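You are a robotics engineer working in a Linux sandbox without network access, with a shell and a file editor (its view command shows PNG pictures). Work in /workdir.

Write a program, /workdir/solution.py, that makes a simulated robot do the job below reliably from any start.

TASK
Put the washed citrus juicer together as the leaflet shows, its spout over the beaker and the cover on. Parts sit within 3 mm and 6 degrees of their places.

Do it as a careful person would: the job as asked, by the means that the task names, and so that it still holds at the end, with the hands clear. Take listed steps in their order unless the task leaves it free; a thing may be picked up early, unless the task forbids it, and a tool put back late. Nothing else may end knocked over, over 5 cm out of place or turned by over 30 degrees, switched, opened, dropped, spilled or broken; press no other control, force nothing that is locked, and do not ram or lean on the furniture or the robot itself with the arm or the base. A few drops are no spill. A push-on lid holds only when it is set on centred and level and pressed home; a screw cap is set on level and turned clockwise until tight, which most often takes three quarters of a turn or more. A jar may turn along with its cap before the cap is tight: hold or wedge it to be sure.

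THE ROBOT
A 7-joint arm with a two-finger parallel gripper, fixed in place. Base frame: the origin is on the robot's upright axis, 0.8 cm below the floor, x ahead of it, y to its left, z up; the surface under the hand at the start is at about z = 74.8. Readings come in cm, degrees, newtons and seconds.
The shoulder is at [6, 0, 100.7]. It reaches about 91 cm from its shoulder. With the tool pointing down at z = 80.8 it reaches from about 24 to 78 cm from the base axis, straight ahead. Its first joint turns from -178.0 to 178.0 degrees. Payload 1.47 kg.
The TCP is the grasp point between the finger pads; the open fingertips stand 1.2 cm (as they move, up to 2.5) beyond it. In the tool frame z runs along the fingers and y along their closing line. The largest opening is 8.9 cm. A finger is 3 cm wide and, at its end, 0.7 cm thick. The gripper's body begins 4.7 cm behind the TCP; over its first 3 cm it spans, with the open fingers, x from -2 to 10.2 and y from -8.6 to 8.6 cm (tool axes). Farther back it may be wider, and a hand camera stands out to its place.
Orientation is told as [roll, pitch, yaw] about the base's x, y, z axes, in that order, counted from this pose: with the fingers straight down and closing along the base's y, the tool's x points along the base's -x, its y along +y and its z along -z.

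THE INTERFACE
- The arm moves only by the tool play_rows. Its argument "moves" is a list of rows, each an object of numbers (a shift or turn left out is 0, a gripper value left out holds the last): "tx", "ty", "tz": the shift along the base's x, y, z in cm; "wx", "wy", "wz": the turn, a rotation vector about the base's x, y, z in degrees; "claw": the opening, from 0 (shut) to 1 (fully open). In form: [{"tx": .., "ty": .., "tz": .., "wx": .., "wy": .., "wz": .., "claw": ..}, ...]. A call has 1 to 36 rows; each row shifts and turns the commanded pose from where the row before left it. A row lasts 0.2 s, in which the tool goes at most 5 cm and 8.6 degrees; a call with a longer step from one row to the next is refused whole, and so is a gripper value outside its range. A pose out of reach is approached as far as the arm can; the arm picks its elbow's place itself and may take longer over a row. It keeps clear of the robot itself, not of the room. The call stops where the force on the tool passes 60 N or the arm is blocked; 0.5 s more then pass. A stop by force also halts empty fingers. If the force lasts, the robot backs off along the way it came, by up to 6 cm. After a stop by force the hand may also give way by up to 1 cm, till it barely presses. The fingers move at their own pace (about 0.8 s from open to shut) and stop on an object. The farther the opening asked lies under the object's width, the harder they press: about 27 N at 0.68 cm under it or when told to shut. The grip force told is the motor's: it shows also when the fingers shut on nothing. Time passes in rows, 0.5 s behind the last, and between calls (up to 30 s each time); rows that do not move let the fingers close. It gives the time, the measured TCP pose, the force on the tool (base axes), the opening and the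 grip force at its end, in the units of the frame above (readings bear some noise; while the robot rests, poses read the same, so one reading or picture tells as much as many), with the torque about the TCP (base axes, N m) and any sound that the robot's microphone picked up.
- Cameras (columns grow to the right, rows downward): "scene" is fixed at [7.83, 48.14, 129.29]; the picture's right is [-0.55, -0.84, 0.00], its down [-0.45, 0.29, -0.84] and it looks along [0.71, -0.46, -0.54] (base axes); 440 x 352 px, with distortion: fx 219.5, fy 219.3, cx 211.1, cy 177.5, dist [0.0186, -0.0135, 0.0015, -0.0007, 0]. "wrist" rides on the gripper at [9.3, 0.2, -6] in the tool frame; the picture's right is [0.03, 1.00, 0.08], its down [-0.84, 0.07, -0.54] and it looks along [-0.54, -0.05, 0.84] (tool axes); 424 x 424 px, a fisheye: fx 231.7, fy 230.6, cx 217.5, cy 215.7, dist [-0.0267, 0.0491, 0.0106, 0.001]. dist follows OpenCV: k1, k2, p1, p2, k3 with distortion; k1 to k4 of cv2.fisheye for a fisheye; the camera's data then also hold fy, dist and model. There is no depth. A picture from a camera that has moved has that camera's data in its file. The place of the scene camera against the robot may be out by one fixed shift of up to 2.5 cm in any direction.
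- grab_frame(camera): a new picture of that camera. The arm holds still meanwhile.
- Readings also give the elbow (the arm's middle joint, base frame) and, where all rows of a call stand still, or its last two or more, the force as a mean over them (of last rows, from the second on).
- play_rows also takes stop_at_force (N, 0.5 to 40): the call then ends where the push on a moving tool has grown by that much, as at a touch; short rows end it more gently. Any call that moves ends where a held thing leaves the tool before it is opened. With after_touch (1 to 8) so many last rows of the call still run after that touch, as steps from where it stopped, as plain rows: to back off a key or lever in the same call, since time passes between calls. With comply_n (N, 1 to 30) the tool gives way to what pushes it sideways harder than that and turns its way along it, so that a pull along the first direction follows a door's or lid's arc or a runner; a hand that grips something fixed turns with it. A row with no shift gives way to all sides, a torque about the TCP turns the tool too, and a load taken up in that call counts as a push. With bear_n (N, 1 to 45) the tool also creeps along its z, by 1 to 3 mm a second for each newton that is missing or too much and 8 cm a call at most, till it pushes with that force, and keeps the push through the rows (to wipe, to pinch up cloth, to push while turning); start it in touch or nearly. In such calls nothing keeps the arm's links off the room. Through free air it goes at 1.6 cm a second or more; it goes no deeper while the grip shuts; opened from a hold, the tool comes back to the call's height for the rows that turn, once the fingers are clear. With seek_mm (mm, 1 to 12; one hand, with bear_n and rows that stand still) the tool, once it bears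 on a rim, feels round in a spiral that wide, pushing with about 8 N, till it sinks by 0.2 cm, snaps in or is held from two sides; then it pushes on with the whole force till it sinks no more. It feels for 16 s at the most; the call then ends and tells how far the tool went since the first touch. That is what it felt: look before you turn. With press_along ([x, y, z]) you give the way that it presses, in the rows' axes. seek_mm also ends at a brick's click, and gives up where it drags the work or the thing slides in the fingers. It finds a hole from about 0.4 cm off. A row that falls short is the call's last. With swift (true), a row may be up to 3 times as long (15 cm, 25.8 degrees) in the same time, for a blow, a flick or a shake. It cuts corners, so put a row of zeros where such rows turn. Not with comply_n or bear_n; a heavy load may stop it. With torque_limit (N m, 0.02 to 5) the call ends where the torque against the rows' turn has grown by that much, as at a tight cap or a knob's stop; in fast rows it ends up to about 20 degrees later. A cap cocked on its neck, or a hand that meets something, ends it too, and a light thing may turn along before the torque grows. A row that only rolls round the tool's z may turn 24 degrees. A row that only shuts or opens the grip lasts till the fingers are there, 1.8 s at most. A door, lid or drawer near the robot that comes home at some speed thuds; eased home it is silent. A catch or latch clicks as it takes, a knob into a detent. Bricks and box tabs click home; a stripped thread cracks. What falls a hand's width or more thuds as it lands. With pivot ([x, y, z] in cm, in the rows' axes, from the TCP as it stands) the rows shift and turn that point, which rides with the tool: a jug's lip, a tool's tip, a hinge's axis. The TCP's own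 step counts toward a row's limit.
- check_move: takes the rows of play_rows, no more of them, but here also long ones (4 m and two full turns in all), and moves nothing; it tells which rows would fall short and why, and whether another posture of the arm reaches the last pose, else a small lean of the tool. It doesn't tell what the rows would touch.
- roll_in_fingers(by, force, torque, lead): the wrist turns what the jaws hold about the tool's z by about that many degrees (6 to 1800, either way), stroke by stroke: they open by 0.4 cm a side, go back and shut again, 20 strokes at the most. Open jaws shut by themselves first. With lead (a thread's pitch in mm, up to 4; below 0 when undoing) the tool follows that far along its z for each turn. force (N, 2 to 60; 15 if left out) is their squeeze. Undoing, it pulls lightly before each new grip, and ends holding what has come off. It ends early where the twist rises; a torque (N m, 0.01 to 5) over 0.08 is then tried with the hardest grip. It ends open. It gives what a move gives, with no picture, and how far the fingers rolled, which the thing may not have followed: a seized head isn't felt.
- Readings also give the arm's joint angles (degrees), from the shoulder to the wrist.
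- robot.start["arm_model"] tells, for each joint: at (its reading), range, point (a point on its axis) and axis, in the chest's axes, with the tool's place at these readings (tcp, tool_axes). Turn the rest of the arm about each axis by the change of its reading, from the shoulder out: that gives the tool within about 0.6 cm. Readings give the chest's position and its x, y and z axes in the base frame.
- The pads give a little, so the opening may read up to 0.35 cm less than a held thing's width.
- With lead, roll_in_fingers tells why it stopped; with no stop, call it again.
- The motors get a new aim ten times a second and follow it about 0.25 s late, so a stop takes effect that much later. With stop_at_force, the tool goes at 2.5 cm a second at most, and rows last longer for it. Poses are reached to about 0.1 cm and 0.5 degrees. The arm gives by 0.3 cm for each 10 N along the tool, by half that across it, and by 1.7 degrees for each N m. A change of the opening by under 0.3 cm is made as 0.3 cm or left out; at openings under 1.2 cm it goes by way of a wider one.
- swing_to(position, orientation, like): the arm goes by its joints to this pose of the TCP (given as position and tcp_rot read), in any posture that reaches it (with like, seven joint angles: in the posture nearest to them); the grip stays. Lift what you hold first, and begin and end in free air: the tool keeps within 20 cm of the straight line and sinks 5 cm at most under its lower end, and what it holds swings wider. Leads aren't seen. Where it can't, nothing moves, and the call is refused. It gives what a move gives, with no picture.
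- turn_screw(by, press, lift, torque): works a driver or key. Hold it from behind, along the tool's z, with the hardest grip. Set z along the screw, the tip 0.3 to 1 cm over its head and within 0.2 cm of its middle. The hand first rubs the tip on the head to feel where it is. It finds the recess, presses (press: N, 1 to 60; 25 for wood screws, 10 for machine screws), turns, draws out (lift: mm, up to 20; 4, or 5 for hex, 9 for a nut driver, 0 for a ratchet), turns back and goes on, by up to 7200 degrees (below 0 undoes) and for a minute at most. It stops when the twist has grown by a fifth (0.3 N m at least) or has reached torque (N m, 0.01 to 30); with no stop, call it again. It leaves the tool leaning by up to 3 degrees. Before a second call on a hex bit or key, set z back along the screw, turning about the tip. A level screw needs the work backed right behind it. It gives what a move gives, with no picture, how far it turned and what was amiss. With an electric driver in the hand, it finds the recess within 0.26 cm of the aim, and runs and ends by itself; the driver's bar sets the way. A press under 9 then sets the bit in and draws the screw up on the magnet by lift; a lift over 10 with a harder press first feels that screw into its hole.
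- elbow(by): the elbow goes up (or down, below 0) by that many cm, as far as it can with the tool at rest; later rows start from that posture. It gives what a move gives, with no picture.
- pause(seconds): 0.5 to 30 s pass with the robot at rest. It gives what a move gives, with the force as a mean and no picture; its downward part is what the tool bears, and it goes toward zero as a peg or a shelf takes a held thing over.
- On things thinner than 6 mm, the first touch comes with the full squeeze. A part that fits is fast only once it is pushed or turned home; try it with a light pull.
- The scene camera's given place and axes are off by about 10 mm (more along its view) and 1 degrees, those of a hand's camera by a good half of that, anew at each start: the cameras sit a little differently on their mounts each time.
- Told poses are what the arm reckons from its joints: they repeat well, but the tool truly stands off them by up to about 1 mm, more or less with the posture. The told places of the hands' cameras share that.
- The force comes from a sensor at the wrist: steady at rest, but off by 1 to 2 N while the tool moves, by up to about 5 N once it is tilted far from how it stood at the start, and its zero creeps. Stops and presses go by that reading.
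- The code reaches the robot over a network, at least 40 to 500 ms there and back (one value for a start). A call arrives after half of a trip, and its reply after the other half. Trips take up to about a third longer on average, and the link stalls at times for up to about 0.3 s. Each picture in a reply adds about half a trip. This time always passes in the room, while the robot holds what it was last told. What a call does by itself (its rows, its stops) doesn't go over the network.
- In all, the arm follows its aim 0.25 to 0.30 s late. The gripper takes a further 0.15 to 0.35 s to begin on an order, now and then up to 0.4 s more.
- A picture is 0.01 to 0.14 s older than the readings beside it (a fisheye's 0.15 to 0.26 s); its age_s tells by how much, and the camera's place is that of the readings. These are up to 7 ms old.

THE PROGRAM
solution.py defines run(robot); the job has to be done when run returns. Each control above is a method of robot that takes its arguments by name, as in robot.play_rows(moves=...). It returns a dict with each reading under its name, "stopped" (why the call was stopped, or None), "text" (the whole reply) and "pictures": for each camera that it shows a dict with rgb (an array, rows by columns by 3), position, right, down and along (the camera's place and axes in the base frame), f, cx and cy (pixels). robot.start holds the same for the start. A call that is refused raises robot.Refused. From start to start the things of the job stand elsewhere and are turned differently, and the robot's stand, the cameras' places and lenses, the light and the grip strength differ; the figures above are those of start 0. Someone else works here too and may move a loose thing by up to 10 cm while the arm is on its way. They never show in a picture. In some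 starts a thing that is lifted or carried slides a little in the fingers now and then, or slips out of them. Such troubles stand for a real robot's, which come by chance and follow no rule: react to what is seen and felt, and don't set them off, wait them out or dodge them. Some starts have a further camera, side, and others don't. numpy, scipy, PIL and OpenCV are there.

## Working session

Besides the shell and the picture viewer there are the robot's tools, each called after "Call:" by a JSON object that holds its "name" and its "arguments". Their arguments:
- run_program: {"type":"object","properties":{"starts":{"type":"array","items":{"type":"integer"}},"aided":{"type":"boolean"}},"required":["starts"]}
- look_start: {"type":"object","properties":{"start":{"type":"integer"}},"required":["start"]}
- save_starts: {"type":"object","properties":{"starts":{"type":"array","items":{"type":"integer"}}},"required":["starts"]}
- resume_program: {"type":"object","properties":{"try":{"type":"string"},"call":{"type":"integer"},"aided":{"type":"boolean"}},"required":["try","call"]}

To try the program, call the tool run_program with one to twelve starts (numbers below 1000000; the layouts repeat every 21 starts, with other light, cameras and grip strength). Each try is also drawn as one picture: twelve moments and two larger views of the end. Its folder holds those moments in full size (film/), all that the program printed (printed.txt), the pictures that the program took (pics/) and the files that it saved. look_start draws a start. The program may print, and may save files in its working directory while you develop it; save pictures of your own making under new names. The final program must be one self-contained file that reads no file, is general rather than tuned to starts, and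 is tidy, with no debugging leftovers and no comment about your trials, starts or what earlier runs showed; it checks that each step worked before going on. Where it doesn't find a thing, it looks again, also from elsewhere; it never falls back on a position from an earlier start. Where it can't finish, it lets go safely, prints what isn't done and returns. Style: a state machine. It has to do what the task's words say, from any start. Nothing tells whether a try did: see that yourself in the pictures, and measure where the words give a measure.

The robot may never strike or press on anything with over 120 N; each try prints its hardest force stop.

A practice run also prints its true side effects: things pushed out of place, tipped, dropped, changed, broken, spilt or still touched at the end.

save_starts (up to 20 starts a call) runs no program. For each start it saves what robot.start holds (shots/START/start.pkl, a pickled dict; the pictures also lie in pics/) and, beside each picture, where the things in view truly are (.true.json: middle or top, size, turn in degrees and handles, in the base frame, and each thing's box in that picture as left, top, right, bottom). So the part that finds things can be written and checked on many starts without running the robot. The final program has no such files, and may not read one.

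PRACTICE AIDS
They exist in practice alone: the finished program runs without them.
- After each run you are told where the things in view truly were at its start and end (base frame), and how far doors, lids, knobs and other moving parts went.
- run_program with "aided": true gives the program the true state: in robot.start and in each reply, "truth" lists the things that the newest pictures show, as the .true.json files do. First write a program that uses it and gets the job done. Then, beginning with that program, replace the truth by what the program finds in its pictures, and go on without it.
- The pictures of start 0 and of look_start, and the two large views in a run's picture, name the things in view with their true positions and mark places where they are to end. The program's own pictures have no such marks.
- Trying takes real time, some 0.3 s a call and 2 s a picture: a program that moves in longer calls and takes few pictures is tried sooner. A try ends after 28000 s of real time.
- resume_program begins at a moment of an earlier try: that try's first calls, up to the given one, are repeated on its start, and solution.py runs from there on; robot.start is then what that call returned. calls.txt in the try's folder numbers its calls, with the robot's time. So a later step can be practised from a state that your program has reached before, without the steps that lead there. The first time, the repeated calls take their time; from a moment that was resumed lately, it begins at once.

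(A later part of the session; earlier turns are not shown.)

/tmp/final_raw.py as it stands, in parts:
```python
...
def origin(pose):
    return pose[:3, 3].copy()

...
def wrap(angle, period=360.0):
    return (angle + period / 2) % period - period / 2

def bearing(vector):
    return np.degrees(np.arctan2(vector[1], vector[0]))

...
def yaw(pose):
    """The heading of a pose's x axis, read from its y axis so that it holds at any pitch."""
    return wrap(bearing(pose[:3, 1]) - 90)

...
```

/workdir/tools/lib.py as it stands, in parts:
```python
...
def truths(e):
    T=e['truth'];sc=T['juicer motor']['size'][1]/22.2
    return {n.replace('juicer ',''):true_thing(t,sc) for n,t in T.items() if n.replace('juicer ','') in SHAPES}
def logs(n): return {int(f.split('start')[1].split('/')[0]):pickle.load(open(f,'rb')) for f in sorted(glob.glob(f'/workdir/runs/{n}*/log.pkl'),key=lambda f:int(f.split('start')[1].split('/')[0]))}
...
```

Call:
{"name": "run_program", "arguments": {"starts": [20,42,43,44,45,46,47,48,49,50,51,52]}}

```text
start 20: the program ran to its end; ended at 605 s after 316 calls; force stops 0; side effects: none; picture: runs/043_start20/film.png
truly, at the start (base frame, cm): juicer motor middle [61.4, -1.7, 80.6], turned 109.0 degrees; drip pan middle [47.6, 38.2, 76.1], turned -96.0 degrees; drip grid middle [47.6, 24.8, 76.6], turned -59.0 degrees; juice beaker middle [57.0, 23.4, 78.2], turned -25.0 degrees; drive shaft middle [51.9, -18.2, 78.7], turned 85.0 degrees; juice bowl middle [62.8, 38.3, 77.7], turned -90.0 degrees; pulp strainer middle [55.0, -34.4, 76.1], turned 105.0 degrees; small reamer middle [58.3, -19.0, 77.0], turned -116.0 degrees; large reamer middle [67.6, -20.1, 77.7], turned 135.0 degrees; dust cover middle [71.2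, -31.4, 79.4], turned -43.0 degrees; parts tray middle [56.6, 33.3, 75.5], turned -85.0 degrees
truly, at the end (base frame, cm): juicer motor middle [61.4, -1.7, 80.6], turned 109.0 degrees; drip pan middle [68.2, 0.6, 76.5], turned -71.0 degrees; drip grid middle [68.2, 0.7, 77.3], turned -70.0 degrees; juice beaker middle [68.2, 0.7, 80.1], turned -176.0 degrees; juice bowl middle [59.2, -2.5, 87.6], turned 110.0 degrees; pulp strainer middle [57.3, -3.1, 87.5], turned 124.0 degrees; large reamer middle [57.3, -3.1, 92.6], turned 19.0 degrees; dust cover middle [57.2, -3.1, 93.5], turned -24.0 degrees; citrus juicer leaflet middle [91.2, -21.9, 88.1], turned -85.0 degrees; teal t-shirt middle [88.1, 21.2, 79.2], its own corners (two of the hem, then the upper outer ends) [[78.7, 19.5, 75.3], [88.9, 23.2, 75.0], [81.1, 7.7, 76.0], [80.7, 26.6, 74.9]], the middle of its top edge [99.4, 18.9, 75.2], 12% lying open
The juicer is put together.

start 42: the program ran to its end; ended at 598 s after 320 calls; force stops 0; side effects: none; picture: runs/043_start42/film.png
truly, at the start (base frame, cm): juicer motor middle [47.5, 5.2, 80.4], turned -77.0 degrees; drip pan middle [52.6, 46.3, 76.0], turned -17.0 degrees; drip grid middle [50.5, 33.9, 76.5], turned -163.0 degrees; juice beaker middle [70.9, -13.4, 78.1], turned -11.0 degrees; drive shaft middle [55.8, -14.0, 78.6], turned 106.0 degrees; juice bowl middle [71.1, -26.3, 77.6], turned 171.0 degrees; pulp strainer middle [57.8, -26.8, 76.1], turned 172.0 degrees; small reamer middle [60.0, -15.5, 76.9], turned 142.0 degrees; large reamer middle [60.0, 27.5, 77.6], turned 30.0 degrees; dust cover middle [65.8, 40.3, 79.2], turned -61.0 degrees
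truly, at the end (base frame, cm): juicer motor middle [47.5, 5.2, 80.4], turned -77.0 degrees; drip pan middle [40.8, 3.7, 76.4], turned -167.0 degrees; drip grid middle [40.9, 3.7, 77.3], turned 103.0 degrees; juice beaker middle [40.9, 3.7, 79.9], turned 128.0 degrees; juice bowl middle [49.9, 5.9, 87.1], turned -78.0 degrees; pulp strainer middle [51.7, 6.2, 87.0], turned -146.0 degrees; large reamer middle [51.7, 6.3, 92.0], turned -122.0 degrees; dust cover middle [51.8, 6.3, 92.8], turned -81.0 degrees
The juicer is put together.

start 43: the program ran to its end; ended at 618 s after 343 calls; force stops 0; side effects: none; picture: runs/043_start43/film.png
truly, at the start (base frame, cm): juicer motor middle [56.6, -2.2, 78.8], turned -76.0 degrees; drip pan middle [48.1, 19.0, 74.5], turned -46.0 degrees; drip grid middle [45.3, 30.9, 74.9], turned -174.0 degrees; juice beaker middle [56.8, 16.0, 76.5], turned -93.0 degrees; drive shaft middle [46.1, -28.9, 77.0], turned 133.0 degrees; juice bowl middle [63.5, 27.8, 76.1], turned -156.0 degrees; pulp strainer middle [51.0, -41.8, 74.5], turned -97.0 degrees; small reamer middle [54.4, -29.4, 75.3], turned -124.0 degrees; large reamer middle [64.5, -29.2, 76.1], turned 130.0 degrees; dust cover middle [66.1, -43.8, 77.6], turned -91.0 degrees; parts tray middle [56.5, 24.0, 73.9], turned -85.0 degrees
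truly, at the end (base frame, cm): juicer motor middle [56.5, -2.1, 78.8], turned -76.0 degrees; drip pan middle [49.8, -3.9, 74.8], turned 104.0 degrees; drip grid middle [49.9, -3.8, 75.7], turned 104.0 degrees; juice beaker middle [49.9, -3.8, 78.3], turned -109.0 degrees; juice bowl middle [59.0, -1.5, 85.6], turned -75.0 degrees; pulp strainer middle [60.8, -1.1, 85.5], turned -54.0 degrees; large reamer middle [60.9, -1.1, 90.5], turned 104.0 degrees; dust cover middle [60.9, -0.9, 91.3], turned -47.0 degrees; parts tray middle [56.5, 24.0, 73.9], turned -85.0 degrees
take: the drip pan is not where it was
The juicer is put together.

start 44: the program ran to its end; ended at 674 s after 347 calls; force stops 0; side effects: none; picture: runs/043_start44/film.png
truly, at the start (base frame, cm): juicer motor middle [63.1, -7.8, 80.4], turned 76.0 degrees; drip pan middle [57.9, 28.0, 75.8], turned 118.0 degrees; drip grid middle [56.4, 14.6, 76.3], turned 32.0 degrees; juice beaker middle [63.2, -31.6, 78.0], turned 125.0 degrees; drive shaft middle [50.6, -30.7, 78.4], turned -61.0 degrees; juice bowl middle [65.4, -44.7, 77.5], turned 60.0 degrees; pulp strainer middle [50.2, -46.3, 75.8], turned -172.0 degrees; small reamer middle [55.4, -32.7, 76.7], turned 127.0 degrees; large reamer middle [65.3, 14.9, 77.5], turned -58.0 degrees; dust cover middle [71.8, 24.5, 79.1], turned -137.0 degrees
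truly, at the end (base frame, cm): juicer motor middle [63.1, -7.8, 80.4], turned 76.0 degrees; drip pan middle [70.0, -9.6, 76.2], turned 76.0 degrees; drip grid middle [70.1, -9.5, 77.1], turned 76.0 degrees; juice beaker middle [70.0, -9.6, 79.8], turned -7.0 degrees; juice bowl middle [60.6, -7.1, 87.4], turned 76.0 degrees; pulp strainer middle [58.6, -6.6, 87.3], turned -153.0 degrees; large reamer middle [58.8, -6.7, 92.5], turned 30.0 degrees; dust cover middle [58.7, -6.7, 93.4], turned -59.0 degrees; teal t-shirt middle [92.7, 5.7, 78.9], its own corners (two of the hem, then the upper outer ends) [[83.2, 5.9, 75.0], [94.0, 7.5, 74.7], [83.3, -6.2, 75.7], [86.5, 12.5, 74.6]], the middle of its top edge [103.4, 1.3, 74.9], 12% lying open; citrus juicer leaflet middle [88.2, -37.1, 87.8], turned -96.0 degrees
The juicer is put together.

start 45: the program ran to its end; ended at 616 s after 322 calls; force stops 0; side effects: none; picture: runs/043_start45/film.png
truly, at the start (base frame, cm): juicer motor middle [43.7, -1.6, 80.9], turned -59.0 degrees; drip pan middle [50.7, 21.1, 76.3], turned 131.0 degrees; drip grid middle [52.4, 32.0, 76.8], turned -91.0 degrees; juice beaker middle [67.4, -26.3, 78.5], turned -90.0 degrees; drive shaft middle [54.4, -23.6, 78.9], turned -34.0 degrees; juice bowl middle [66.7, 29.3, 77.9], turned -167.0 degrees; pulp strainer middle [56.5, -37.9, 76.3], turned -135.0 degrees; small reamer middle [59.8, -25.9, 77.2], turned 46.0 degrees; large reamer middle [62.2, 17.3, 77.9], turned 11.0 degrees; dust cover middle [70.8, -37.4, 79.6], turned 95.0 degrees
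truly, at the end (base frame, cm): juicer motor middle [43.6, -1.4, 80.9], turned -60.0 degrees; drip pan middle [37.4, -5.0, 76.6], turned 30.0 degrees; drip grid middle [37.4, -4.9, 77.5], turned 120.0 degrees; juice beaker middle [37.3, -4.9, 80.3], turned -30.0 degrees; drive shaft middle [47.5, 0.9, 88.9], turned 1.0 degrees; juice bowl middle [45.7, 0.0, 87.9], turned -60.0 degrees; pulp strainer middle [47.4, 1.0, 87.9], turned -140.0 degrees; small reamer middle [47.5, 0.9, 92.3], turned 121.0 degrees; large reamer middle [47.5, 0.9, 93.1], turned -63.0 degrees; dust cover middle [47.4, 1.1, 93.9], turned 124.0 degrees
The juicer is put together.

start 46: the program ran to its end; ended at 561 s after 316 calls; force stops 0; side effects: none; picture: runs/043_start46/film.png
truly, at the start (base frame, cm): juicer motor middle [55.0, 5.8, 79.2], turned -143.0 degrees; drip pan middle [51.8, 29.5, 74.9], turned 39.0 degrees; drip grid middle [50.7, 39.8, 75.4], turned -51.0 degrees; juice beaker middle [62.1, 24.0, 77.0], turned 16.0 degrees; drive shaft middle [51.1, -20.2, 77.5], turned -136.0 degrees; juice bowl middle [69.0, -32.8, 76.5], turned -102.0 degrees; pulp strainer middle [54.3, -38.5, 75.0], turned -31.0 degrees; small reamer middle [59.2, -21.4, 75.8], turned 150.0 degrees; large reamer middle [69.5, -22.5, 76.5], turned -15.0 degrees; dust cover middle [65.0, 38.8, 78.1], turned 112.0 degrees
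truly, at the end (base frame, cm): juicer motor middle [55.0, 5.8, 79.2], turned -143.0 degrees; drip pan middle [50.9, 11.3, 75.3], turned 127.0 degrees; drip grid middle [50.9, 11.3, 76.1], turned 37.0 degrees; juice beaker middle [51.0, 11.3, 78.7], turned -67.0 degrees; juice bowl middle [56.4, 4.1, 85.9], turned -143.0 degrees; pulp strainer middle [57.5, 2.6, 85.8], turned 9.0 degrees; large reamer middle [57.5, 2.5, 90.8], turned 82.0 degrees; dust cover middle [57.5, 2.5, 91.6], turned 179.0 degrees; parts tray middle [60.8, 34.1, 74.4], turned -89.0 degrees
The juicer is put together.

start 47: the program ran to its end; ended at 606 s after 316 calls; force stops 0; side effects: none; picture: runs/043_start47/film.png
truly, at the start (base frame, cm): juicer motor middle [52.7, 5.7, 79.0], turned 174.0 degrees; drip pan middle [54.7, 43.1, 74.7], turned -21.0 degrees; drip grid middle [54.7, 30.5, 75.1], turned 166.0 degrees; juice beaker middle [62.8, 28.9, 76.7], turned 128.0 degrees; drive shaft middle [51.8, -13.6, 77.2], turned -85.0 degrees; juice bowl middle [72.4, -26.8, 76.3], turned 32.0 degrees; pulp strainer middle [55.4, -30.4, 74.7], turned -176.0 degrees; small reamer middle [58.8, -16.8, 75.5], turned -27.0 degrees; large reamer middle [69.6, -15.3, 76.3], turned 168.0 degrees; dust cover middle [67.9, 41.8, 77.8], turned 159.0 degrees
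truly, at the end (base frame, cm): juicer motor middle [52.7, 5.7, 79.0], turned 174.0 degrees; drip pan middle [53.3, 12.4, 75.0], turned -96.0 degrees; drip grid middle [53.3, 12.3, 75.9], turned 174.0 degrees; juice beaker middle [53.2, 12.2, 78.5], turned 153.0 degrees; juice bowl middle [52.5, 3.4, 85.7], turned 173.0 degrees; pulp strainer middle [52.3, 1.4, 85.6], turned -151.0 degrees; large reamer middle [52.3, 1.4, 90.6], turned -140.0 degrees; dust cover middle [52.3, 1.4, 91.4], turned 124.0 degrees; parts tray middle [62.7, 38.2, 74.1], turned -95.0 degrees
The juicer is put together.

start 48: the program ran to its end; ended at 599 s after 318 calls; force stops 0; side effects: none; picture: runs/043_start48/film.png
truly, at the start (base frame, cm): juicer motor middle [54.9, 1.4, 80.0], turned 45.0 degrees; drip pan middle [58.6, 26.7, 75.6], turned -116.0 degrees; drip grid middle [60.3, 38.1, 76.1], turned 64.0 degrees; juice beaker middle [67.7, 24.4, 77.7], turned -37.0 degrees; drive shaft middle [52.1, -21.9, 78.2], turned 27.0 degrees; juice bowl middle [74.2, 36.4, 77.2], turned 108.0 degrees; pulp strainer middle [53.5, -33.8, 75.6], turned -64.0 degrees; small reamer middle [60.1, -19.2, 76.5], turned -166.0 degrees; large reamer middle [66.1, -20.1, 77.2], turned 95.0 degrees; dust cover middle [67.8, -34.0, 78.8], turned -31.0 degrees; parts tray middle [61.0, -28.1, 75.0], turned -93.0 degrees
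truly, at the end (base frame, cm): juicer motor middle [54.8, 1.4, 80.0], turned 45.0 degrees; drip pan middle [59.9, -3.6, 75.9], turned -135.0 degrees; drip grid middle [59.9, -3.5, 76.8], turned 45.0 degrees; juice beaker middle [59.9, -3.5, 79.5], turned -83.0 degrees; juice bowl middle [53.1, 3.3, 87.0], turned 44.0 degrees; pulp strainer middle [51.8, 4.8, 86.8], turned -48.0 degrees; large reamer middle [51.7, 4.7, 92.0], turned -1.0 degrees; dust cover middle [51.7, 4.7, 92.8], turned -107.0 degrees; parts tray middle [61.0, -28.1, 75.0], turned -93.0 degrees
The juicer is put together.

start 49: the program ran to its end; ended at 637 s after 324 calls; force stops 0; side effects: none; picture: runs/043_start49/film.png
truly, at the start (base frame, cm): juicer motor middle [49.0, -15.9, 80.2], turned 29.0 degrees; drip pan middle [54.1, 17.5, 75.9], turned 175.0 degrees; drip grid middle [52.9, 7.0, 76.4], turned 67.0 degrees; juice beaker middle [59.7, -44.6, 78.0], turned -142.0 degrees; drive shaft middle [46.0, -42.5, 78.4], turned -160.0 degrees; juice bowl middle [66.5, 17.2, 77.5], turned -11.0 degrees; pulp strainer middle [49.0, -56.5, 76.0], turned -37.0 degrees; small reamer middle [52.4, -43.4, 76.8], turned 57.0 degrees; large reamer middle [61.8, 5.2, 77.5], turned 52.0 degrees; dust cover middle [64.2, -56.3, 79.0], turned 108.0 degrees; parts tray middle [61.6, 14.1, 75.4], turned -90.0 degrees
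truly, at the end (base frame, cm): juicer motor middle [48.7, -16.1, 80.2], turned 26.0 degrees; drip pan middle [51.6, -22.2, 76.3], turned 116.0 degrees; drip grid middle [51.6, -22.2, 77.1], turned 26.0 degrees; juice beaker middle [51.7, -22.2, 79.7], turned -89.0 degrees; juice bowl middle [47.7, -13.9, 86.9], turned 26.0 degrees; pulp strainer middle [46.9, -12.2, 86.8], turned -40.0 degrees; large reamer middle [46.8, -12.2, 91.7], turned 115.0 degrees; dust cover middle [46.9, -12.2, 92.5], turned 134.0 degrees
The juicer is put together.

start 50: the program ran to its end; ended at 697 s after 366 calls; force stops 0; side effects: none; picture: runs/043_start50/film.png
truly, at the start (base frame, cm): juicer motor middle [56.4, 46.4, 80.3], turned 126.0 degrees; drip pan middle [37.3, 52.8, 75.7], turned 22.0 degrees; drip grid middle [30.8, 60.4, 76.2], turned 31.0 degrees; juice beaker middle [46.4, 55.5, 77.9], turned -67.0 degrees; drive shaft middle [61.0, 16.7, 78.4], turned -56.0 degrees; juice bowl middle [40.3, 68.9, 77.4], turned -94.0 degrees; pulp strainer middle [75.6, 9.5, 75.8], turned 135.0 degrees; small reamer middle [66.5, 20.7, 76.6], turned 7.0 degrees; large reamer middle [69.2, 26.3, 77.4], turned -51.0 degrees; dust cover middle [82.0, 22.9, 79.0], turned -131.0 degrees; parts tray middle [38.9, 62.8, 75.1], turned -46.0 degrees
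truly, at the end (base frame, cm): juicer motor middle [52.6, 43.5, 80.3], turned 125.0 degrees; drip pan middle [58.6, 47.6, 76.1], turned 35.0 degrees; drip grid middle [58.7, 47.7, 77.0], turned 124.0 degrees; juice beaker middle [58.6, 47.7, 79.8], turned -63.0 degrees; juice bowl middle [50.4, 42.2, 87.4], turned 125.0 degrees; pulp strainer middle [48.8, 41.0, 87.3], turned 107.0 degrees; large reamer middle [48.8, 40.9, 92.5], turned 35.0 degrees; dust cover middle [48.9, 41.0, 93.4], turned -96.0 degrees; parts tray middle [38.9, 62.8, 75.1], turned -46.0 degrees
take: the juice beaker is not where it was
The juicer is put together.

start 51: the program ran to its end; ended at 744 s after 351 calls; force stops 0; side effects: none; picture: runs/043_start51/film.png
truly, at the start (base frame, cm): juicer motor middle [62.4, 2.7, 79.8], turned 121.0 degrees; drip pan middle [58.7, 38.9, 75.1], turned -108.0 degrees; drip grid middle [58.3, 28.1, 75.6], turned -130.0 degrees; juice beaker middle [68.4, 25.6, 77.3], turned -136.0 degrees; drive shaft middle [52.5, -14.5, 77.8], turned 11.0 degrees; juice bowl middle [75.7, 34.0, 76.8], turned -120.0 degrees; pulp strainer middle [53.4, -29.1, 75.2], turned -69.0 degrees; small reamer middle [58.4, -14.8, 76.0], turned -155.0 degrees; large reamer middle [65.9, -20.4, 76.8], turned -8.0 degrees; dust cover middle [69.0, -33.3, 78.5], turned 37.0 degrees
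truly, at the end (base frame, cm): juicer motor middle [62.3, 2.7, 79.8], turned 121.0 degrees; drip pan middle [68.5, 6.5, 75.5], turned 31.0 degrees; drip grid middle [68.3, 6.5, 76.4], turned -59.0 degrees; juice beaker middle [68.4, 6.4, 79.2], turned -137.0 degrees; juice bowl middle [60.1, 1.4, 86.9], turned 121.0 degrees; pulp strainer middle [58.4, 0.4, 86.7], turned -37.0 degrees; large reamer middle [58.4, 0.3, 92.0], turned -58.0 degrees; dust cover middle [58.4, 0.4, 92.9], turned 8.0 degrees; teal t-shirt middle [94.8, 19.3, 78.2], its own corners (two of the hem, then the upper outer ends) [[85.4, 19.4, 74.4], [96.1, 21.0, 74.0], [85.4, 7.4, 75.0], [88.7, 26.0, 74.0]], the middle of its top edge [105.5, 14.7, 74.3], 12% lying open; parts tray middle [68.4, 32.0, 74.5], turned -98.0 degrees
take: the juice beaker is not where it was
The juicer is put together.

start 52: the program ran to its end; ended at 663 s after 338 calls; force stops 0; side effects: none; picture: runs/043_start52/film.png
truly, at the start (base frame, cm): juicer motor middle [66.0, 2.9, 80.1], turned 11.0 degrees; drip pan middle [57.6, 37.5, 75.7], turned -14.0 degrees; drip grid middle [57.6, 24.2, 76.2], turned 83.0 degrees; juice beaker middle [66.5, 24.5, 77.8], turned 35.0 degrees; drive shaft middle [52.1, -18.8, 78.3], turned 66.0 degrees; juice bowl middle [72.4, 36.8, 77.3], turned -144.0 degrees; pulp strainer middle [57.7, -31.3, 75.8], turned 59.0 degrees; small reamer middle [61.3, -21.9, 76.6], turned 67.0 degrees; large reamer middle [71.5, -18.1, 77.3], turned -160.0 degrees; dust cover middle [73.0, -30.1, 78.9], turned -83.0 degrees
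truly, at the end (base frame, cm): juicer motor middle [65.9, 3.0, 80.1], turned 11.0 degrees; drip pan middle [67.3, -3.8, 76.0], turned 12.0 degrees; drip grid middle [67.4, -3.8, 76.9], turned 12.0 degrees; juice beaker middle [67.4, -3.8, 79.6], turned -43.0 degrees; juice bowl middle [65.4, 5.5, 86.9], turned 12.0 degrees; pulp strainer middle [65.1, 7.4, 86.8], turned 72.0 degrees; large reamer middle [65.1, 7.4, 91.8], turned -80.0 degrees; dust cover middle [65.1, 7.4, 92.6], turned -44.0 degrees; citrus juicer leaflet middle [92.7, -23.6, 87.7], turned -91.0 degrees; parts tray middle [65.1, -27.7, 75.2], turned -92.0 degrees
take: the juice beaker is not where it was
The juicer is put together.
```

```bash
cd /workdir && ls runs/043_start20 runs/043_start20/film; cat runs/043_start20/printed.txt | cut -c1-300; cat tools/end.py; grep -rl "truly" runs/043_start20 | head
```

```text
runs/043_start20:
calls.txt
film
film.png
pics
printed.txt
solution.py

runs/043_start20/film:
00_0s.png
01_24s.png
02_71s.png
03_94s.png
04_118s.png
05_148s.png
06_203s.png
07_252s.png
08_317s.png
09_411s.png
10_514s.png
11_605s.png
The juicer is put together.
"""end.py RUN: last true pose of each part against the motor / against its base"""
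from lib import *
for r in sys.argv[1:]:
  for s,L in logs(r).items():
    e=L[-1];T=truths(e);M=T['motor'];o=[];D={'motor':np.zeros(3)}
    for p in PARTS:
        P=inv(M.pose)@T[p.name].pose;D[p.name]=d=origin(P)-np.r_[0,max(p.seat[0],-11.13),p.seat[1]]*M.scale
        o.append('%s %.2f/%.2f%s'%(p.name.split()[1][:4],norm(d),norm(d-D[p.base]),' %d°'%round(wrap(yaw(P),p.period)) if p.period else ''))
    print(s,' | '.join(o))
```

View /workdir/runs/043_start20/film.png

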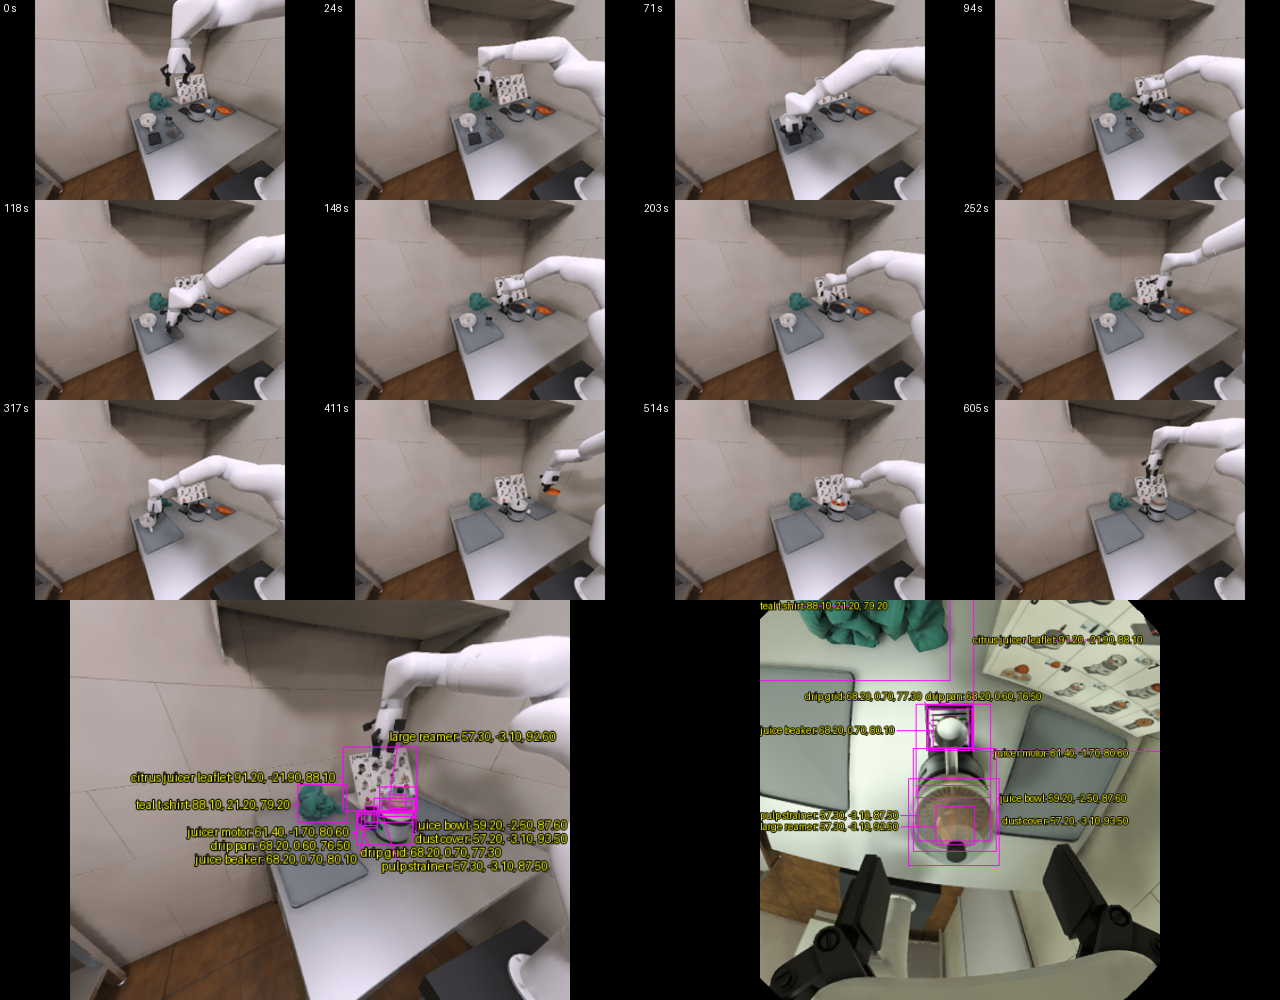

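```bash
cd /workdir/tools && cat > meas.py <<'EOF'
"""stdin lines: start, then x y z yaw of motor, pan, grid, beaker, bowl, strainer, large reamer, cover"""
import sys,numpy as np
N=['pan','grid','beak','bowl','strn','ream','covr'];Y=np.array([-11.13]*3+[-1.92,0,0,0])+4.3;P=[90,180,0,360,0,45,0]
H=np.array([0.68+0.8,1.06+1.315,2.08+2.9,9.87+2.43,11.27+0.9,14.73+2.41,13.97+3.92])-5.6
for l in sys.stdin:
    v=l.split()
    if not v:continue
    a=np.array(v[1:],float).reshape(8,4);t=np.radians(a[0,3]);R=np.array([[np.cos(t),-np.sin(t),0],[np.sin(t),np.cos(t),0],[0,0,1]])
    d=(a[1:,:3]-a[0,:3])@R;n=np.c_[0*Y,Y,H];s=(d*n).sum()/(n*n).sum();e=d-n*s
    w=[(y-a[0,3]+p/2)%p-p/2 if p else 0 for y,p in zip(a[1:,3],P)]
    print(v[0],'scale %.3f'%s,' '.join('%s %.2f/%d'%(k,np.linalg.norm(x),y) for k,x,y in zip(N,e,w)),'| worst %.2f cm %d deg'%(np.linalg.norm(e,axis=1).max(),np.abs(w).max()))
EOF
python3 meas.py <<'EOF'
20 61.4 -1.7 80.6 109 68.2 0.6 76.5 -71 68.2 0.7 77.3 -70 68.2 0.7 80.1 0 59.2 -2.5 87.6 110 57.3 -3.1 87.5 0 57.3 -3.1 92.6 19 57.2 -3.1 93.5 0
42 47.5 5.2 80.4 -77 40.8 3.7 76.4 -167 40.9 3.7 77.3 103 40.9 3.7 79.9 0 49.9 5.9 87.1 -78 51.7 6.2 87.0 0 51.7 6.3 92.0 -122 51.8 6.3 92.8 0
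43 56.5 -2.1 78.8 -76 49.8 -3.9 74.8 104 49.9 -3.8 75.7 104 49.9 -3.8 78.3 0 59.0 -1.5 85.6 -75 60.8 -1.1 85.5 0 60.9 -1.1 90.5 104 60.9 -0.9 91.3 0
44 63.1 -7.8 80.4 76 70.0 -9.6 76.2 76 70.1 -9.5 77.1 76 70.0 -9.6 79.8 0 60.6 -7.1 87.4 76 58.6 -6.6 87.3 0 58.8 -6.7 92.5 30 58.7 -6.7 93.4 0
45 43.6 -1.4 80.9 -60 37.4 -5.0 76.6 30 37.4 -4.9 77.5 120 37.3 -4.9 80.3 0 45.7 0.0 87.9 -60 47.4 1.0 87.9 0 47.5 0.9 93.1 -63 47.4 1.1 93.9 0
46 55.0 5.8 79.2 -143 50.9 11.3 75.3 127 50.9 11.3 76.1 37 51.0 11.3 78.7 0 56.4 4.1 85.9 -143 57.5 2.6 85.8 0 57.5 2.5 90.8 82 57.5 2.5 91.6 0
47 52.7 5.7 79.0 174 53.3 12.4 75.0 -96 53.3 12.3 75.9 174 53.2 12.2 78.5 0 52.5 3.4 85.7 173 52.3 1.4 85.6 0 52.3 1.4 90.6 -140 52.3 1.4 91.4 0
48 54.8 1.4 80.0 45 59.9 -3.6 75.9 -135 59.9 -3.5 76.8 45 59.9 -3.5 79.5 0 53.1 3.3 87.0 44 51.8 4.8 86.8 0 51.7 4.7 92.0 -1 51.7 4.7 92.8 0
49 48.7 -16.1 80.2 26 51.6 -22.2 76.3 116 51.6 -22.2 77.1 26 51.7 -22.2 79.7 0 47.7 -13.9 86.9 26 46.9 -12.2 86.8 0 46.8 -12.2 91.7 115 46.9 -12.2 92.5 0
50 52.6 43.5 80.3 125 58.6 47.6 76.1 35 58.7 47.7 77.0 124 58.6 47.7 79.8 0 50.4 42.2 87.4 125 48.8 41.0 87.3 0 48.8 40.9 92.5 35 48.9 41.0 93.4 0
51 62.3 2.7 79.8 121 68.5 6.5 75.5 31 68.3 6.5 76.4 -59 68.4 6.4 79.2 0 60.1 1.4 86.9 121 58.4 0.4 86.7 0 58.4 0.3 92.0 -58 58.4 0.4 92.9 0
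52 65.9 3.0 80.1 11 67.3 -3.8 76.0 12 67.4 -3.8 76.9 12 67.4 -3.8 79.6 0 65.4 5.5 86.9 12 65.1 7.4 86.8 0 65.1 7.4 91.8 -80 65.1 7.4 92.6 0
EOF
python3 -c "
import numpy as np;print('motor moved in 50:',np.hypot(56.4-52.6,46.4-43.5))"; ls /workdir/runs/043_start20/pics | head -30; ls /workdir/runs/043_start20/pics | wc -l; ls /workdir/tools /tmp/*.py | head -100
```

```text
20 scale 1.042 pan 0.21/0 grid 0.12/1 beak 0.18/0 bowl 0.15/1 strn 0.16/0 ream 0.15/0 covr 0.11/0 | worst 0.21 cm 1 deg
42 scale 1.003 pan 0.14/0 grid 0.16/0 beak 0.15/0 bowl 0.18/-1 strn 0.03/0 ream 0.13/0 covr 0.18/0 | worst 0.18 cm 1 deg
43 scale 1.014 pan 0.22/0 grid 0.21/0 beak 0.18/0 bowl 0.16/1 strn 0.10/0 ream 0.18/0 covr 0.23/0 | worst 0.23 cm 1 deg
44 scale 1.050 pan 0.15/0 grid 0.10/0 beak 0.10/0 bowl 0.13/0 strn 0.16/0 ream 0.08/-1 covr 0.09/0 | worst 0.16 cm 1 deg
45 scale 1.054 pan 0.06/0 grid 0.11/0 beak 0.13/0 bowl 0.17/0 strn 0.20/0 ream 0.06/-3 covr 0.27/0 | worst 0.27 cm 3 deg
46 scale 0.997 pan 0.22/0 grid 0.13/0 beak 0.17/0 bowl 0.20/0 strn 0.24/0 ream 0.18/0 covr 0.21/0 | worst 0.24 cm 0 deg
47 scale 0.995 pan 0.16/0 grid 0.22/0 beak 0.35/0 bowl 0.08/-1 strn 0.09/0 ream 0.13/1 covr 0.18/0 | worst 0.35 cm 1 deg
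48 scale 1.039 pan 0.20/0 grid 0.21/0 beak 0.20/0 bowl 0.16/-1 strn 0.29/0 ream 0.15/-1 covr 0.15/0 | worst 0.29 cm 1 deg
49 scale 0.996 pan 0.22/0 grid 0.14/0 beak 0.12/0 bowl 0.09/0 strn 0.11/0 ream 0.06/-1 covr 0.11/0 | worst 0.22 cm 1 deg
50 scale 1.062 pan 0.19/0 grid 0.21/-1 beak 0.17/0 bowl 0.20/0 strn 0.14/0 ream 0.08/0 covr 0.13/0 | worst 0.21 cm 1 deg
51 scale 1.057 pan 0.10/0 grid 0.21/0 beak 0.11/0 bowl 0.05/0 strn 0.06/0 ream 0.06/1 covr 0.12/0 | worst 0.21 cm 1 deg
52 scale 1.018 pan 0.12/1 grid 0.19/1 beak 0.22/0 bowl 0.13/1 strn 0.11/0 ream 0.12/-1 covr 0.11/0 | worst 0.22 cm 1 deg
motor moved in 50: 4.7801673610868445
000_scene.json
000_scene.png
000_wrist.json
000_wrist.png
003_wrist.json
003_wrist.png
007_wrist.json
007_wrist.png
011_wrist.json
011_wrist.png
015_wrist.json
015_wrist.png
018_wrist.json
018_wrist.png
022_wrist.json
022_wrist.png
026_wrist.json
026_wrist.png
029_wrist.json
029_wrist.png
033_wrist.json
033_wrist.png
037_wrist.json
037_wrist.png
042_wrist.json
042_wrist.png
046_wrist.json
046_wrist.png
051_wrist.json
051_wrist.png
174
/tmp/e1.py
/tmp/e43.py
/tmp/final_raw.py
/tmp/q.py
/tmp/t1.py
/tmp/t2.py
/tmp/t3.py
/tmp/t4.py
/tmp/t5.py
/tmp/t6.py
/tmp/t7.py

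/workdir/tools:
base.py
crop.py
cv.py
cv2_.py
dev.py
e1.py
e2.py
e3.py
e4.py
e5.py
e6.py
ed.py
end.py
ev.py
exp.py
exp2.py
final.sh
fl.sh
g1.py
g2.py
g3.py
geo.py
gg.py
gp.py
js.py
k1.py
kin.py
leaf.py
lib.py
ln.py
meas.py
mk.sh
mk2.sh
mont.py
mv.py
r1.py
r2.py
r3.py
r4.py
r5.py
r6.py
sh.py
shapefit.py
shapefit2.py
show.py
slips.py
sol.py
sp.py
ss.py
st.py
survey.py
sy.py
t1.py
t10.py
t2.py
t3.py
t4.py
t5.py
t6.py
t7.py
t8.py
t9.py
tf.sh
tl.py
tp.sh
tr.sh
```

```bash
cd /workdir/tools && export OMP_NUM_THREADS=1 && cat lib.py | head -60 && cat leaf.py && ls ../runs | cut -d_ -f1 | uniq -c | tail -12 | tr '\n' ' '
```

```text
import sys,pickle,json,glob,time,os
sys.path.insert(0,'/workdir/tools')
src=''.join(open(f).read() for f in sorted(glob.glob('/workdir/src/[a-z]_*.py')))
open('/workdir/tools/sol.py','w').write(src.rstrip()+'\n')
from sol import *
np.set_printoptions(suppress=True,precision=2,linewidth=200)
def tcp(pos,rot):
    T=shift(*pos);T[:3,:3]=Rotation.from_euler('xyz',rot,degrees=True).as_matrix()@np.diag([-1.,1,-1]);return T
def true_thing(t,s):
    n=t['name'].replace('juicer ','');sh=SHAPES[n]
    T=shift(t['centre'][0],t['centre'][1],t['foot_top_z'][0])@turn(Z*t['yaw'])@shift(0,s*{'motor':4.3,'juice bowl':1.92}.get(n,0))
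    return Thing(sh,T,s)
def mkview(e,mount=np.zeros(6)):
    return View(e['pic'],Thing(hand_shape(round(e['grip'],2)),tcp(e['pos'],e['rot'])) if e['cam']=='wrist' else None,mount)
def load(n): return pickle.load(open(glob.glob(f'/workdir/runs/{n}*/log.pkl')[0],'rb'))
def overlay(v,things,sc=1.5,others=(),aloft=False,text='',g=.7,crop=None,N=None):
    im=(255*(v.rgb[:,:,::-1]/255.)**g).astype(np.uint8)
    o=np.zeros(2);size=(int(im.shape[1]*sc),int(im.shape[0]*sc))
    if crop is not None:
        uv=v.project(crop.corners);lo=np.maximum(uv.min(0),0);hi=np.minimum(uv.max(0),424);w=max((hi-lo).max()*1.25,40);o=(lo+hi)/2-w/2;sc=N/w;size=(N,N)
    im=cv2.warpAffine(im,np.array([[sc,0,-o[0]*sc],[0,sc,-o[1]*sc]]),size,flags=cv2.INTER_CUBIC)
    for t in things:
        for e in find_edges(t,[v],3,[x for x in others if x is not t],aloft):
            for p,w,off in zip((v.project(transform(t.frame,e.points))-o)*sc,e.strength,e.offsets):
                cv2.circle(im,(int(round(p[0])),int(round(p[1]))),1 if sc>1.2 else 0,(0,255,0) if w>.5 and abs(off)<1.3 else (0,0,255),-1)
    if v.hand: im=im[::-1,::-1].copy()
    cv2.putText(im,text,(4,16),0,.5,(0,255,255),1);return im
def sheet(ims,nc,fn='/workdir/v/a.png'):
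    ims=list(ims);h=max(i.shape[0] for i in ims);w=max(i.shape[1] for i in ims)
    ims=[cv2.copyMakeBorder(i,0,h-i.shape[0],0,w-i.shape[1],0) for i in ims]
    while len(ims)%nc: ims.append(ims[0]*0)
    cv2.imwrite(fn,np.vstack([np.hstack(ims[i:i+nc]) for i in range(0,len(ims),nc)]))
def shot(s):
    d=pickle.load(open(f'/workdir/shots/{s}/start.pkl','rb'))
    T={t['name']:t for c in d['pictures'] for t in json.load(open(f'/workdir/shots/{s}/pics/000_{c}.true.json'))['things']}
    sc=T['juicer motor']['size'][1]/22.2
    return d,{n.replace('juicer ',''):true_thing(t,sc) for n,t in T.items() if n.replace('juicer ','') in SHAPES}
def truths(e):
    T=e['truth'];sc=T['juicer motor']['size'][1]/22.2
    return {n.replace('juicer ',''):true_thing(t,sc) for n,t in T.items() if n.replace('juicer ','') in SHAPES}
def logs(n): return {int(f.split('start')[1].split('/')[0]):pickle.load(open(f,'rb')) for f in sorted(glob.glob(f'/workdir/runs/{n}*/log.pkl'),key=lambda f:int(f.split('start')[1].split('/')[0]))}
def trace(*a,**k): pass
import sol;sol.trace=trace
def known(e):
    T={n:Thing(SHAPES[n],*a) for n,a in e.get('things',{}).items()}
    if T:
        for k,n,p in e.get('est',[]):
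            if k!='search':T[n]=Thing(SHAPES[n],p,T['motor'].scale)
        if e['load'] is not None:
            n=[p.name for p in PARTS if p.name not in e['seated']][0];T[n]=Thing(SHAPES[n],tcp(e['pos'],e['rot'])@e['load'],T['motor'].scale)
    return T
def mockjob(e,layout):
    d=pickle.load(open(f'/workdir/shots/{layout%21}/start.pkl','rb'))
    class R: start=d;Refused=KeyError
    j=Job(R);b=j.bench;b.mount=e['mount'];b.things={n:Thing(SHAPES[n],*a) for n,a in e['things'].items()};b.seated=list(e['seated'])
    b.trays=[Thing(rim_shape(*h),p) for p,h in e['trays']];b.explored=np.vstack([b.kinematics.shoulder]+[t.corners for t in list(b.things.values())+b.trays]);return j
import sys;sys.path.insert(0,'tools')
from base import *
L=pickle.load(open('runs/004_start0/log.pkl','rb'))
n=np.array([np.cos(np.radians(5)),np.sin(np.radians(5)),0]); t=np.array([-n[1],n[0],0])
B=np.array([92,-13,74.8])-9.65*n; up=n*0.454+np.array([0,0,.891])
ims=[]
for e,(h,y) in zip(L,[(23,15),(23,5),(23,-5),(23,-15),(14,-15),(14,-5),(14,5),(14,15),(5,15),(5,5),(5,-5),(5,-15)]):
    best=None
    u=np.linspace(6,-6,480);v=np.linspace(5.5,-5.5,440)
    P=B+up*(h+v)[:,None,None]+t*(y+u)[None,:,None]
    if (h,y)==(14,-15): e=L[11]
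    c=Cam(e['pic']);uv=c.proj(P).astype(np.float32)
    ims.append(((-h,-y),cv2.remap(c.rgb[:,:,::-1].copy(),uv[...,0],uv[...,1],cv2.INTER_CUBIC)))
ims=[i for _,i in sorted(ims,key=lambda x:x[0])]
cv2.imwrite('v/a.png',np.clip(np.vstack([np.hstack(ims[i:i+4]) for i in (0,4,8)])*1.3,0,255))
      2 032      10 033       8 034      12 035       4 036       3 037       4 038       4 039      12 040      10 041      12 042      12 043 
```

```bash
cd /workdir && python3 -c "
import json,glob
f=sorted(glob.glob('shots/5/pics/*.true.json')+glob.glob('shots/5/*.true.json'));print(f)
print(open(f[0]).read()[:2500])"
```

```text
['shots/5/pics/000_scene.true.json', 'shots/5/pics/000_wrist.true.json']
{"time_s": 0.0, "things": [{"name": "juicer motor", "centre": [52.7, 5.7, 79.0], "size": [13.5, 22.1, 11.1], "yaw": 174.0, "tilt": 0, "foot_top_z": [73.5, 84.6], "box": [179, 162, 226, 219]}, {"name": "drip pan", "centre": [54.7, 43.1, 74.7], "size": [7.7, 7.7, 1.7], "yaw": -21.0, "tilt": 0, "foot_top_z": [73.8, 75.5], "box": [119, 263, 157, 303]}, {"name": "drip grid", "centre": [54.7, 30.5, 75.1], "size": [6.9, 6.9, 2.6], "yaw": 166.0, "tilt": 0, "foot_top_z": [73.8, 76.5], "box": [149, 231, 179, 260]}, {"name": "juice beaker", "centre": [62.8, 28.9, 76.7], "size": [5.2, 5.2, 5.8], "yaw": 128.0, "tilt": 0, "foot_top_z": [73.8, 79.7], "box": [136, 218, 155, 239]}, {"name": "drive shaft", "centre": [51.8, -13.6, 77.2], "size": [1.7, 1.7, 6.7], "yaw": -85.0, "tilt": 0, "foot_top_z": [73.8, 80.6], "box": [224, 155, 228, 167]}, {"name": "juice bowl", "centre": [72.4, -26.8, 76.3], "size": [12.3, 16.1, 4.9], "yaw": 32.0, "tilt": 0, "foot_top_z": [73.8, 78.7], "box": [189, 127, 213, 147]}, {"name": "pulp strainer", "centre": [55.4, -30.4, 74.7], "size": [11.3, 11.3, 1.8], "yaw": -176.0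, "tilt": 0, "foot_top_z": [73.8, 75.6], "box": [222, 134, 243, 150]}, {"name": "small reamer", "centre": [58.8, -16.8, 75.5], "size": [3.6, 3.6, 3.4], "yaw": -27.0, "tilt": 0, "foot_top_z": [73.8, 77.2], "box": [211, 152, 219, 160]}, {"name": "large reamer", "centre": [69.6, -15.3, 76.3], "size": [5.4, 5.4, 4.9], "yaw": 168.0, "tilt": 0, "foot_top_z": [73.8, 78.7], "box": [189, 146, 200, 157]}, {"name": "dust cover", "centre": [67.9, 41.8, 77.8], "size": [13.4, 13.4, 8.0], "yaw": 159.0, "tilt": 0, "foot_top_z": [73.8, 81.8], "box": [83, 238, 132, 284]}, {"name": "parts tray", "centre": [64.5, -23.2, 74.1], "size": [27.4, 32.1, 1.3], "yaw": -89.0, "tilt": 0, "foot_top_z": [73.5, 74.8], "box": [171, 125, 248, 173]}]}
```

```bash
cd /workdir/tools && export OMP_NUM_THREADS=1 && cat > bias.py <<'EOF'
from lib import *
R=[];names=['drip pan','drip grid','juice beaker','juice bowl','pulp strainer','large reamer','dust cover']
for r in sys.argv[1:]:
  for s,L in logs(r).items():
    e=L[-1]
    if len(e.get('seated',[]))<3:continue
    T=truths(e);M=T['motor']
    d=[origin(inv(M.pose)@T[n].pose)/M.scale if n in e['seated'] else np.full(3,np.nan) for n in names]
    R.append(d)
    az=wrap(yaw(M.pose)-90-bearing(origin(M.pose)))
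    print(r,s,s%21,'tongue az %4.0f sc %.3f'%(az,M.scale),*[(x[:2]-[0,-11.13]) for x in d[:3]],'beak-grid',(d[2]-d[1])[:2])
R=np.array(R)
for i,n in enumerate(names):print(n,np.nanmean(R[:,i],0),np.nanstd(R[:,i],0))
print('beak-grid',np.mean(R[:,2]-R[:,1],0),np.std(R[:,2]-R[:,1],0))
print('grid-pan',np.mean(R[:,1]-R[:,0],0),np.std(R[:,1]-R[:,0],0))
EOF
python3 bias.py 034 035 040 042
```

```text
034 112 7 tongue az  -49 sc 0.991 [0.07 0.06] [0.07 0.06] [0.07 0.06] beak-grid [0. 0.]
034 113 8 tongue az   -4 sc 1.054 [ 0.14 -0.08] [ 0.09 -0.15] [ 0.09 -0.15] beak-grid [0. 0.]
034 126 0 tongue az -174 sc 1.000 [-0.02  0.06] [-0.12  0.08] [-0.14 -0.01] beak-grid [-0.02 -0.1 ]
034 128 2 tongue az   -7 sc 1.045 [-0.05 -0.09] [-0.14 -0.11] [-0.05 -0.09] beak-grid [0.09 0.02]
034 129 3 tongue az -150 sc 1.054 [0.11 0.01] [0.11 0.01] [0.16 0.09] beak-grid [0.05 0.08]
034 131 5 tongue az   82 sc 0.995 [ 0.01 -0.04] [-0.07 -0.15] [-0.07 -0.15] beak-grid [0. 0.]
034 132 6 tongue az  -50 sc 1.027 [0.07 0.01] [0.   0.08] [0.14 0.08] beak-grid [ 0.14 -0.  ]
034 140 14 tongue az   40 sc 1.054 [0.09 0.02] [0.09 0.02] [0.09 0.02] beak-grid [0. 0.]
035 127 1 tongue az -165 sc 1.000 [0.05 0.01] [0.08 0.11] [0.08 0.11] beak-grid [0. 0.]
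035 130 4 tongue az  125 sc 0.995 [-0.17  0.08] [-0.17  0.08] [-0.25  0.14] beak-grid [-0.08  0.06]
035 135 9 tongue az   31 sc 1.054 [ 0.14 -0.12] [ 0.09 -0.2 ] [ 0.09 -0.2 ] beak-grid [0. 0.]
035 136 10 tongue az  -85 sc 1.009 [0.11 0.14] [0.13 0.24] [0.13 0.24] beak-grid [0. 0.]
035 137 11 tongue az -142 sc 1.000 [-0.04 -0.03] [0.02 0.05] [0.02 0.05] beak-grid [0. 0.]
035 138 12 tongue az -151 sc 1.018 [-0.15  0.03] [-0.03 -0.04] [-0.12 -0.07] beak-grid [-0.09 -0.03]
035 139 13 tongue az   -4 sc 1.090 [-0.04 -0.03] [-0.04 -0.03] [-0.13 -0.04] beak-grid [-0.09 -0.02]
035 141 15 tongue az  156 sc 1.000 [0.11 0.  ] [0.14 0.1 ] [0.04 0.12] beak-grid [-0.1   0.03]
035 142 16 tongue az  -81 sc 1.068 [-0.01 -0.16] [ 0.08 -0.19] [ 0.08 -0.19] beak-grid [0. 0.]
035 143 17 tongue az -102 sc 1.032 [0.06 0.  ] [-0.05  0.08] [0.06 0.  ] beak-grid [ 0.11 -0.07]
035 144 18 tongue az   97 sc 0.991 [-0.1  -0.03] [-0.1  -0.13] [-0.2  -0.13] beak-grid [-0.1  0. ]
040 147 0 tongue az -174 sc 1.000 [-0.12  0.08] [-0.22  0.11] [-0.02  0.06] beak-grid [ 0.19 -0.04]
040 148 1 tongue az -165 sc 1.000 [0.08 0.11] [0.08 0.11] [0.2  0.18] beak-grid [0.12 0.07]
040 149 2 tongue az   -7 sc 1.045 [-0.05 -0.09] [-0.07  0.01] [ 0.04 -0.06] beak-grid [ 0.12 -0.07]
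040 150 3 tongue az -149 sc 1.054 [0.04 0.09] [0.04 0.09] [-0.01  0.01] beak-grid [-0.05 -0.08]
040 152 5 tongue az   82 sc 0.995 [ 0.01 -0.04] [ 0.01 -0.04] [ 0.03 -0.14] beak-grid [ 0.01 -0.1 ]
040 153 6 tongue az  -50 sc 1.027 [ 0.   -0.05] [0.07 0.01] [ 0.14 -0.05] beak-grid [ 0.07 -0.07]
040 154 7 tongue az  -46 sc 0.991 [0.03 0.01] [0.12 0.18] [0.12 0.18] beak-grid [0. 0.]
040 156 9 tongue az   32 sc 1.054 [-0.01  0.01] [-0.01  0.01] [-0.01  0.01] beak-grid [0. 0.]
040 157 10 tongue az  -86 sc 1.009 [ 0.1  -0.03] [ 0.1  -0.03] [ 0.1  -0.03] beak-grid [0. 0.]
040 158 11 tongue az -142 sc 1.000 [-0.04 -0.03] [ 0.04 -0.09] [ 0.04 -0.09] beak-grid [0. 0.]
042 151 4 tongue az  125 sc 0.995 [-0.12 -0.  ] [-0.12 -0.  ] [-0.12 -0.  ] beak-grid [0. 0.]
042 155 8 tongue az   -3 sc 1.054 [-0.05 -0.02] [-0.05 -0.02] [-0.11 -0.1 ] beak-grid [-0.06 -0.08]
042 170 2 tongue az   -7 sc 1.045 [0.02 0.03] [-0.07  0.01] [-0.05 -0.09] beak-grid [ 0.02 -0.09]
042 171 3 tongue az -150 sc 1.054 [ 0.06 -0.07] [ 0.14 -0.12] [ 0.19 -0.04] beak-grid [0.05 0.08]
042 172 4 tongue az  125 sc 0.995 [-0.12 -0.  ] [-0.04 -0.06] [-0.1  -0.14] beak-grid [-0.06 -0.08]
042 173 5 tongue az   82 sc 0.995 [0.   0.06] [0.   0.06] [ 0.01 -0.04] beak-grid [ 0.01 -0.1 ]
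042 174 6 tongue az  -50 sc 1.027 [0.07 0.01] [0.   0.08] [0.07 0.01] beak-grid [ 0.07 -0.07]
042 175 7 tongue az  -46 sc 0.991 [-0.02 -0.08] [-0.02 -0.08] [ 0.07 -0.13] beak-grid [ 0.09 -0.05]
042 176 8 tongue az   -3 sc 1.054 [-0.07 -0.04] [-0.07 -0.04] [-0.09  0.09] beak-grid [-0.02  0.13]
042 177 9 tongue az   31 sc 1.054 [-0.1   0.03] [-0.1   0.03] [-0.1   0.03] beak-grid [0. 0.]
042 178 10 tongue az  -85 sc 1.009 [-0.02 -0.03] [-0.02 -0.03] [ 0.08 -0.05] beak-grid [ 0.1  -0.02]
042 179 11 tongue az -142 sc 1.000 [ 0.1  -0.01] [0.16 0.07] [ 0.1  -0.01] beak-grid [-0.06 -0.08]
drip pan [  0.   -11.13   0.75] [0.08 0.06 0.04]
drip grid [  0.   -11.13   1.11] [0.09 0.1  0.04]
juice beaker [  0.02 -11.14   2.15] [0.11 0.1  0.04]
juice bowl [-0.03  0.06  9.88] [0.12 0.09 0.03]
pulp strainer [-0.03  0.05 11.29] [0.11 0.11 0.02]
large reamer [-0.01  0.05 14.74] [0.08 0.08 0.04]
dust cover [-0.02  0.07 14.02] [0.12 0.09 0.04]
beak-grid [ 0.01 -0.02  1.04] [0.07 0.05 0.04]
grid-pan [-0.    0.01  0.36] [0.06 0.06 0.05]
```

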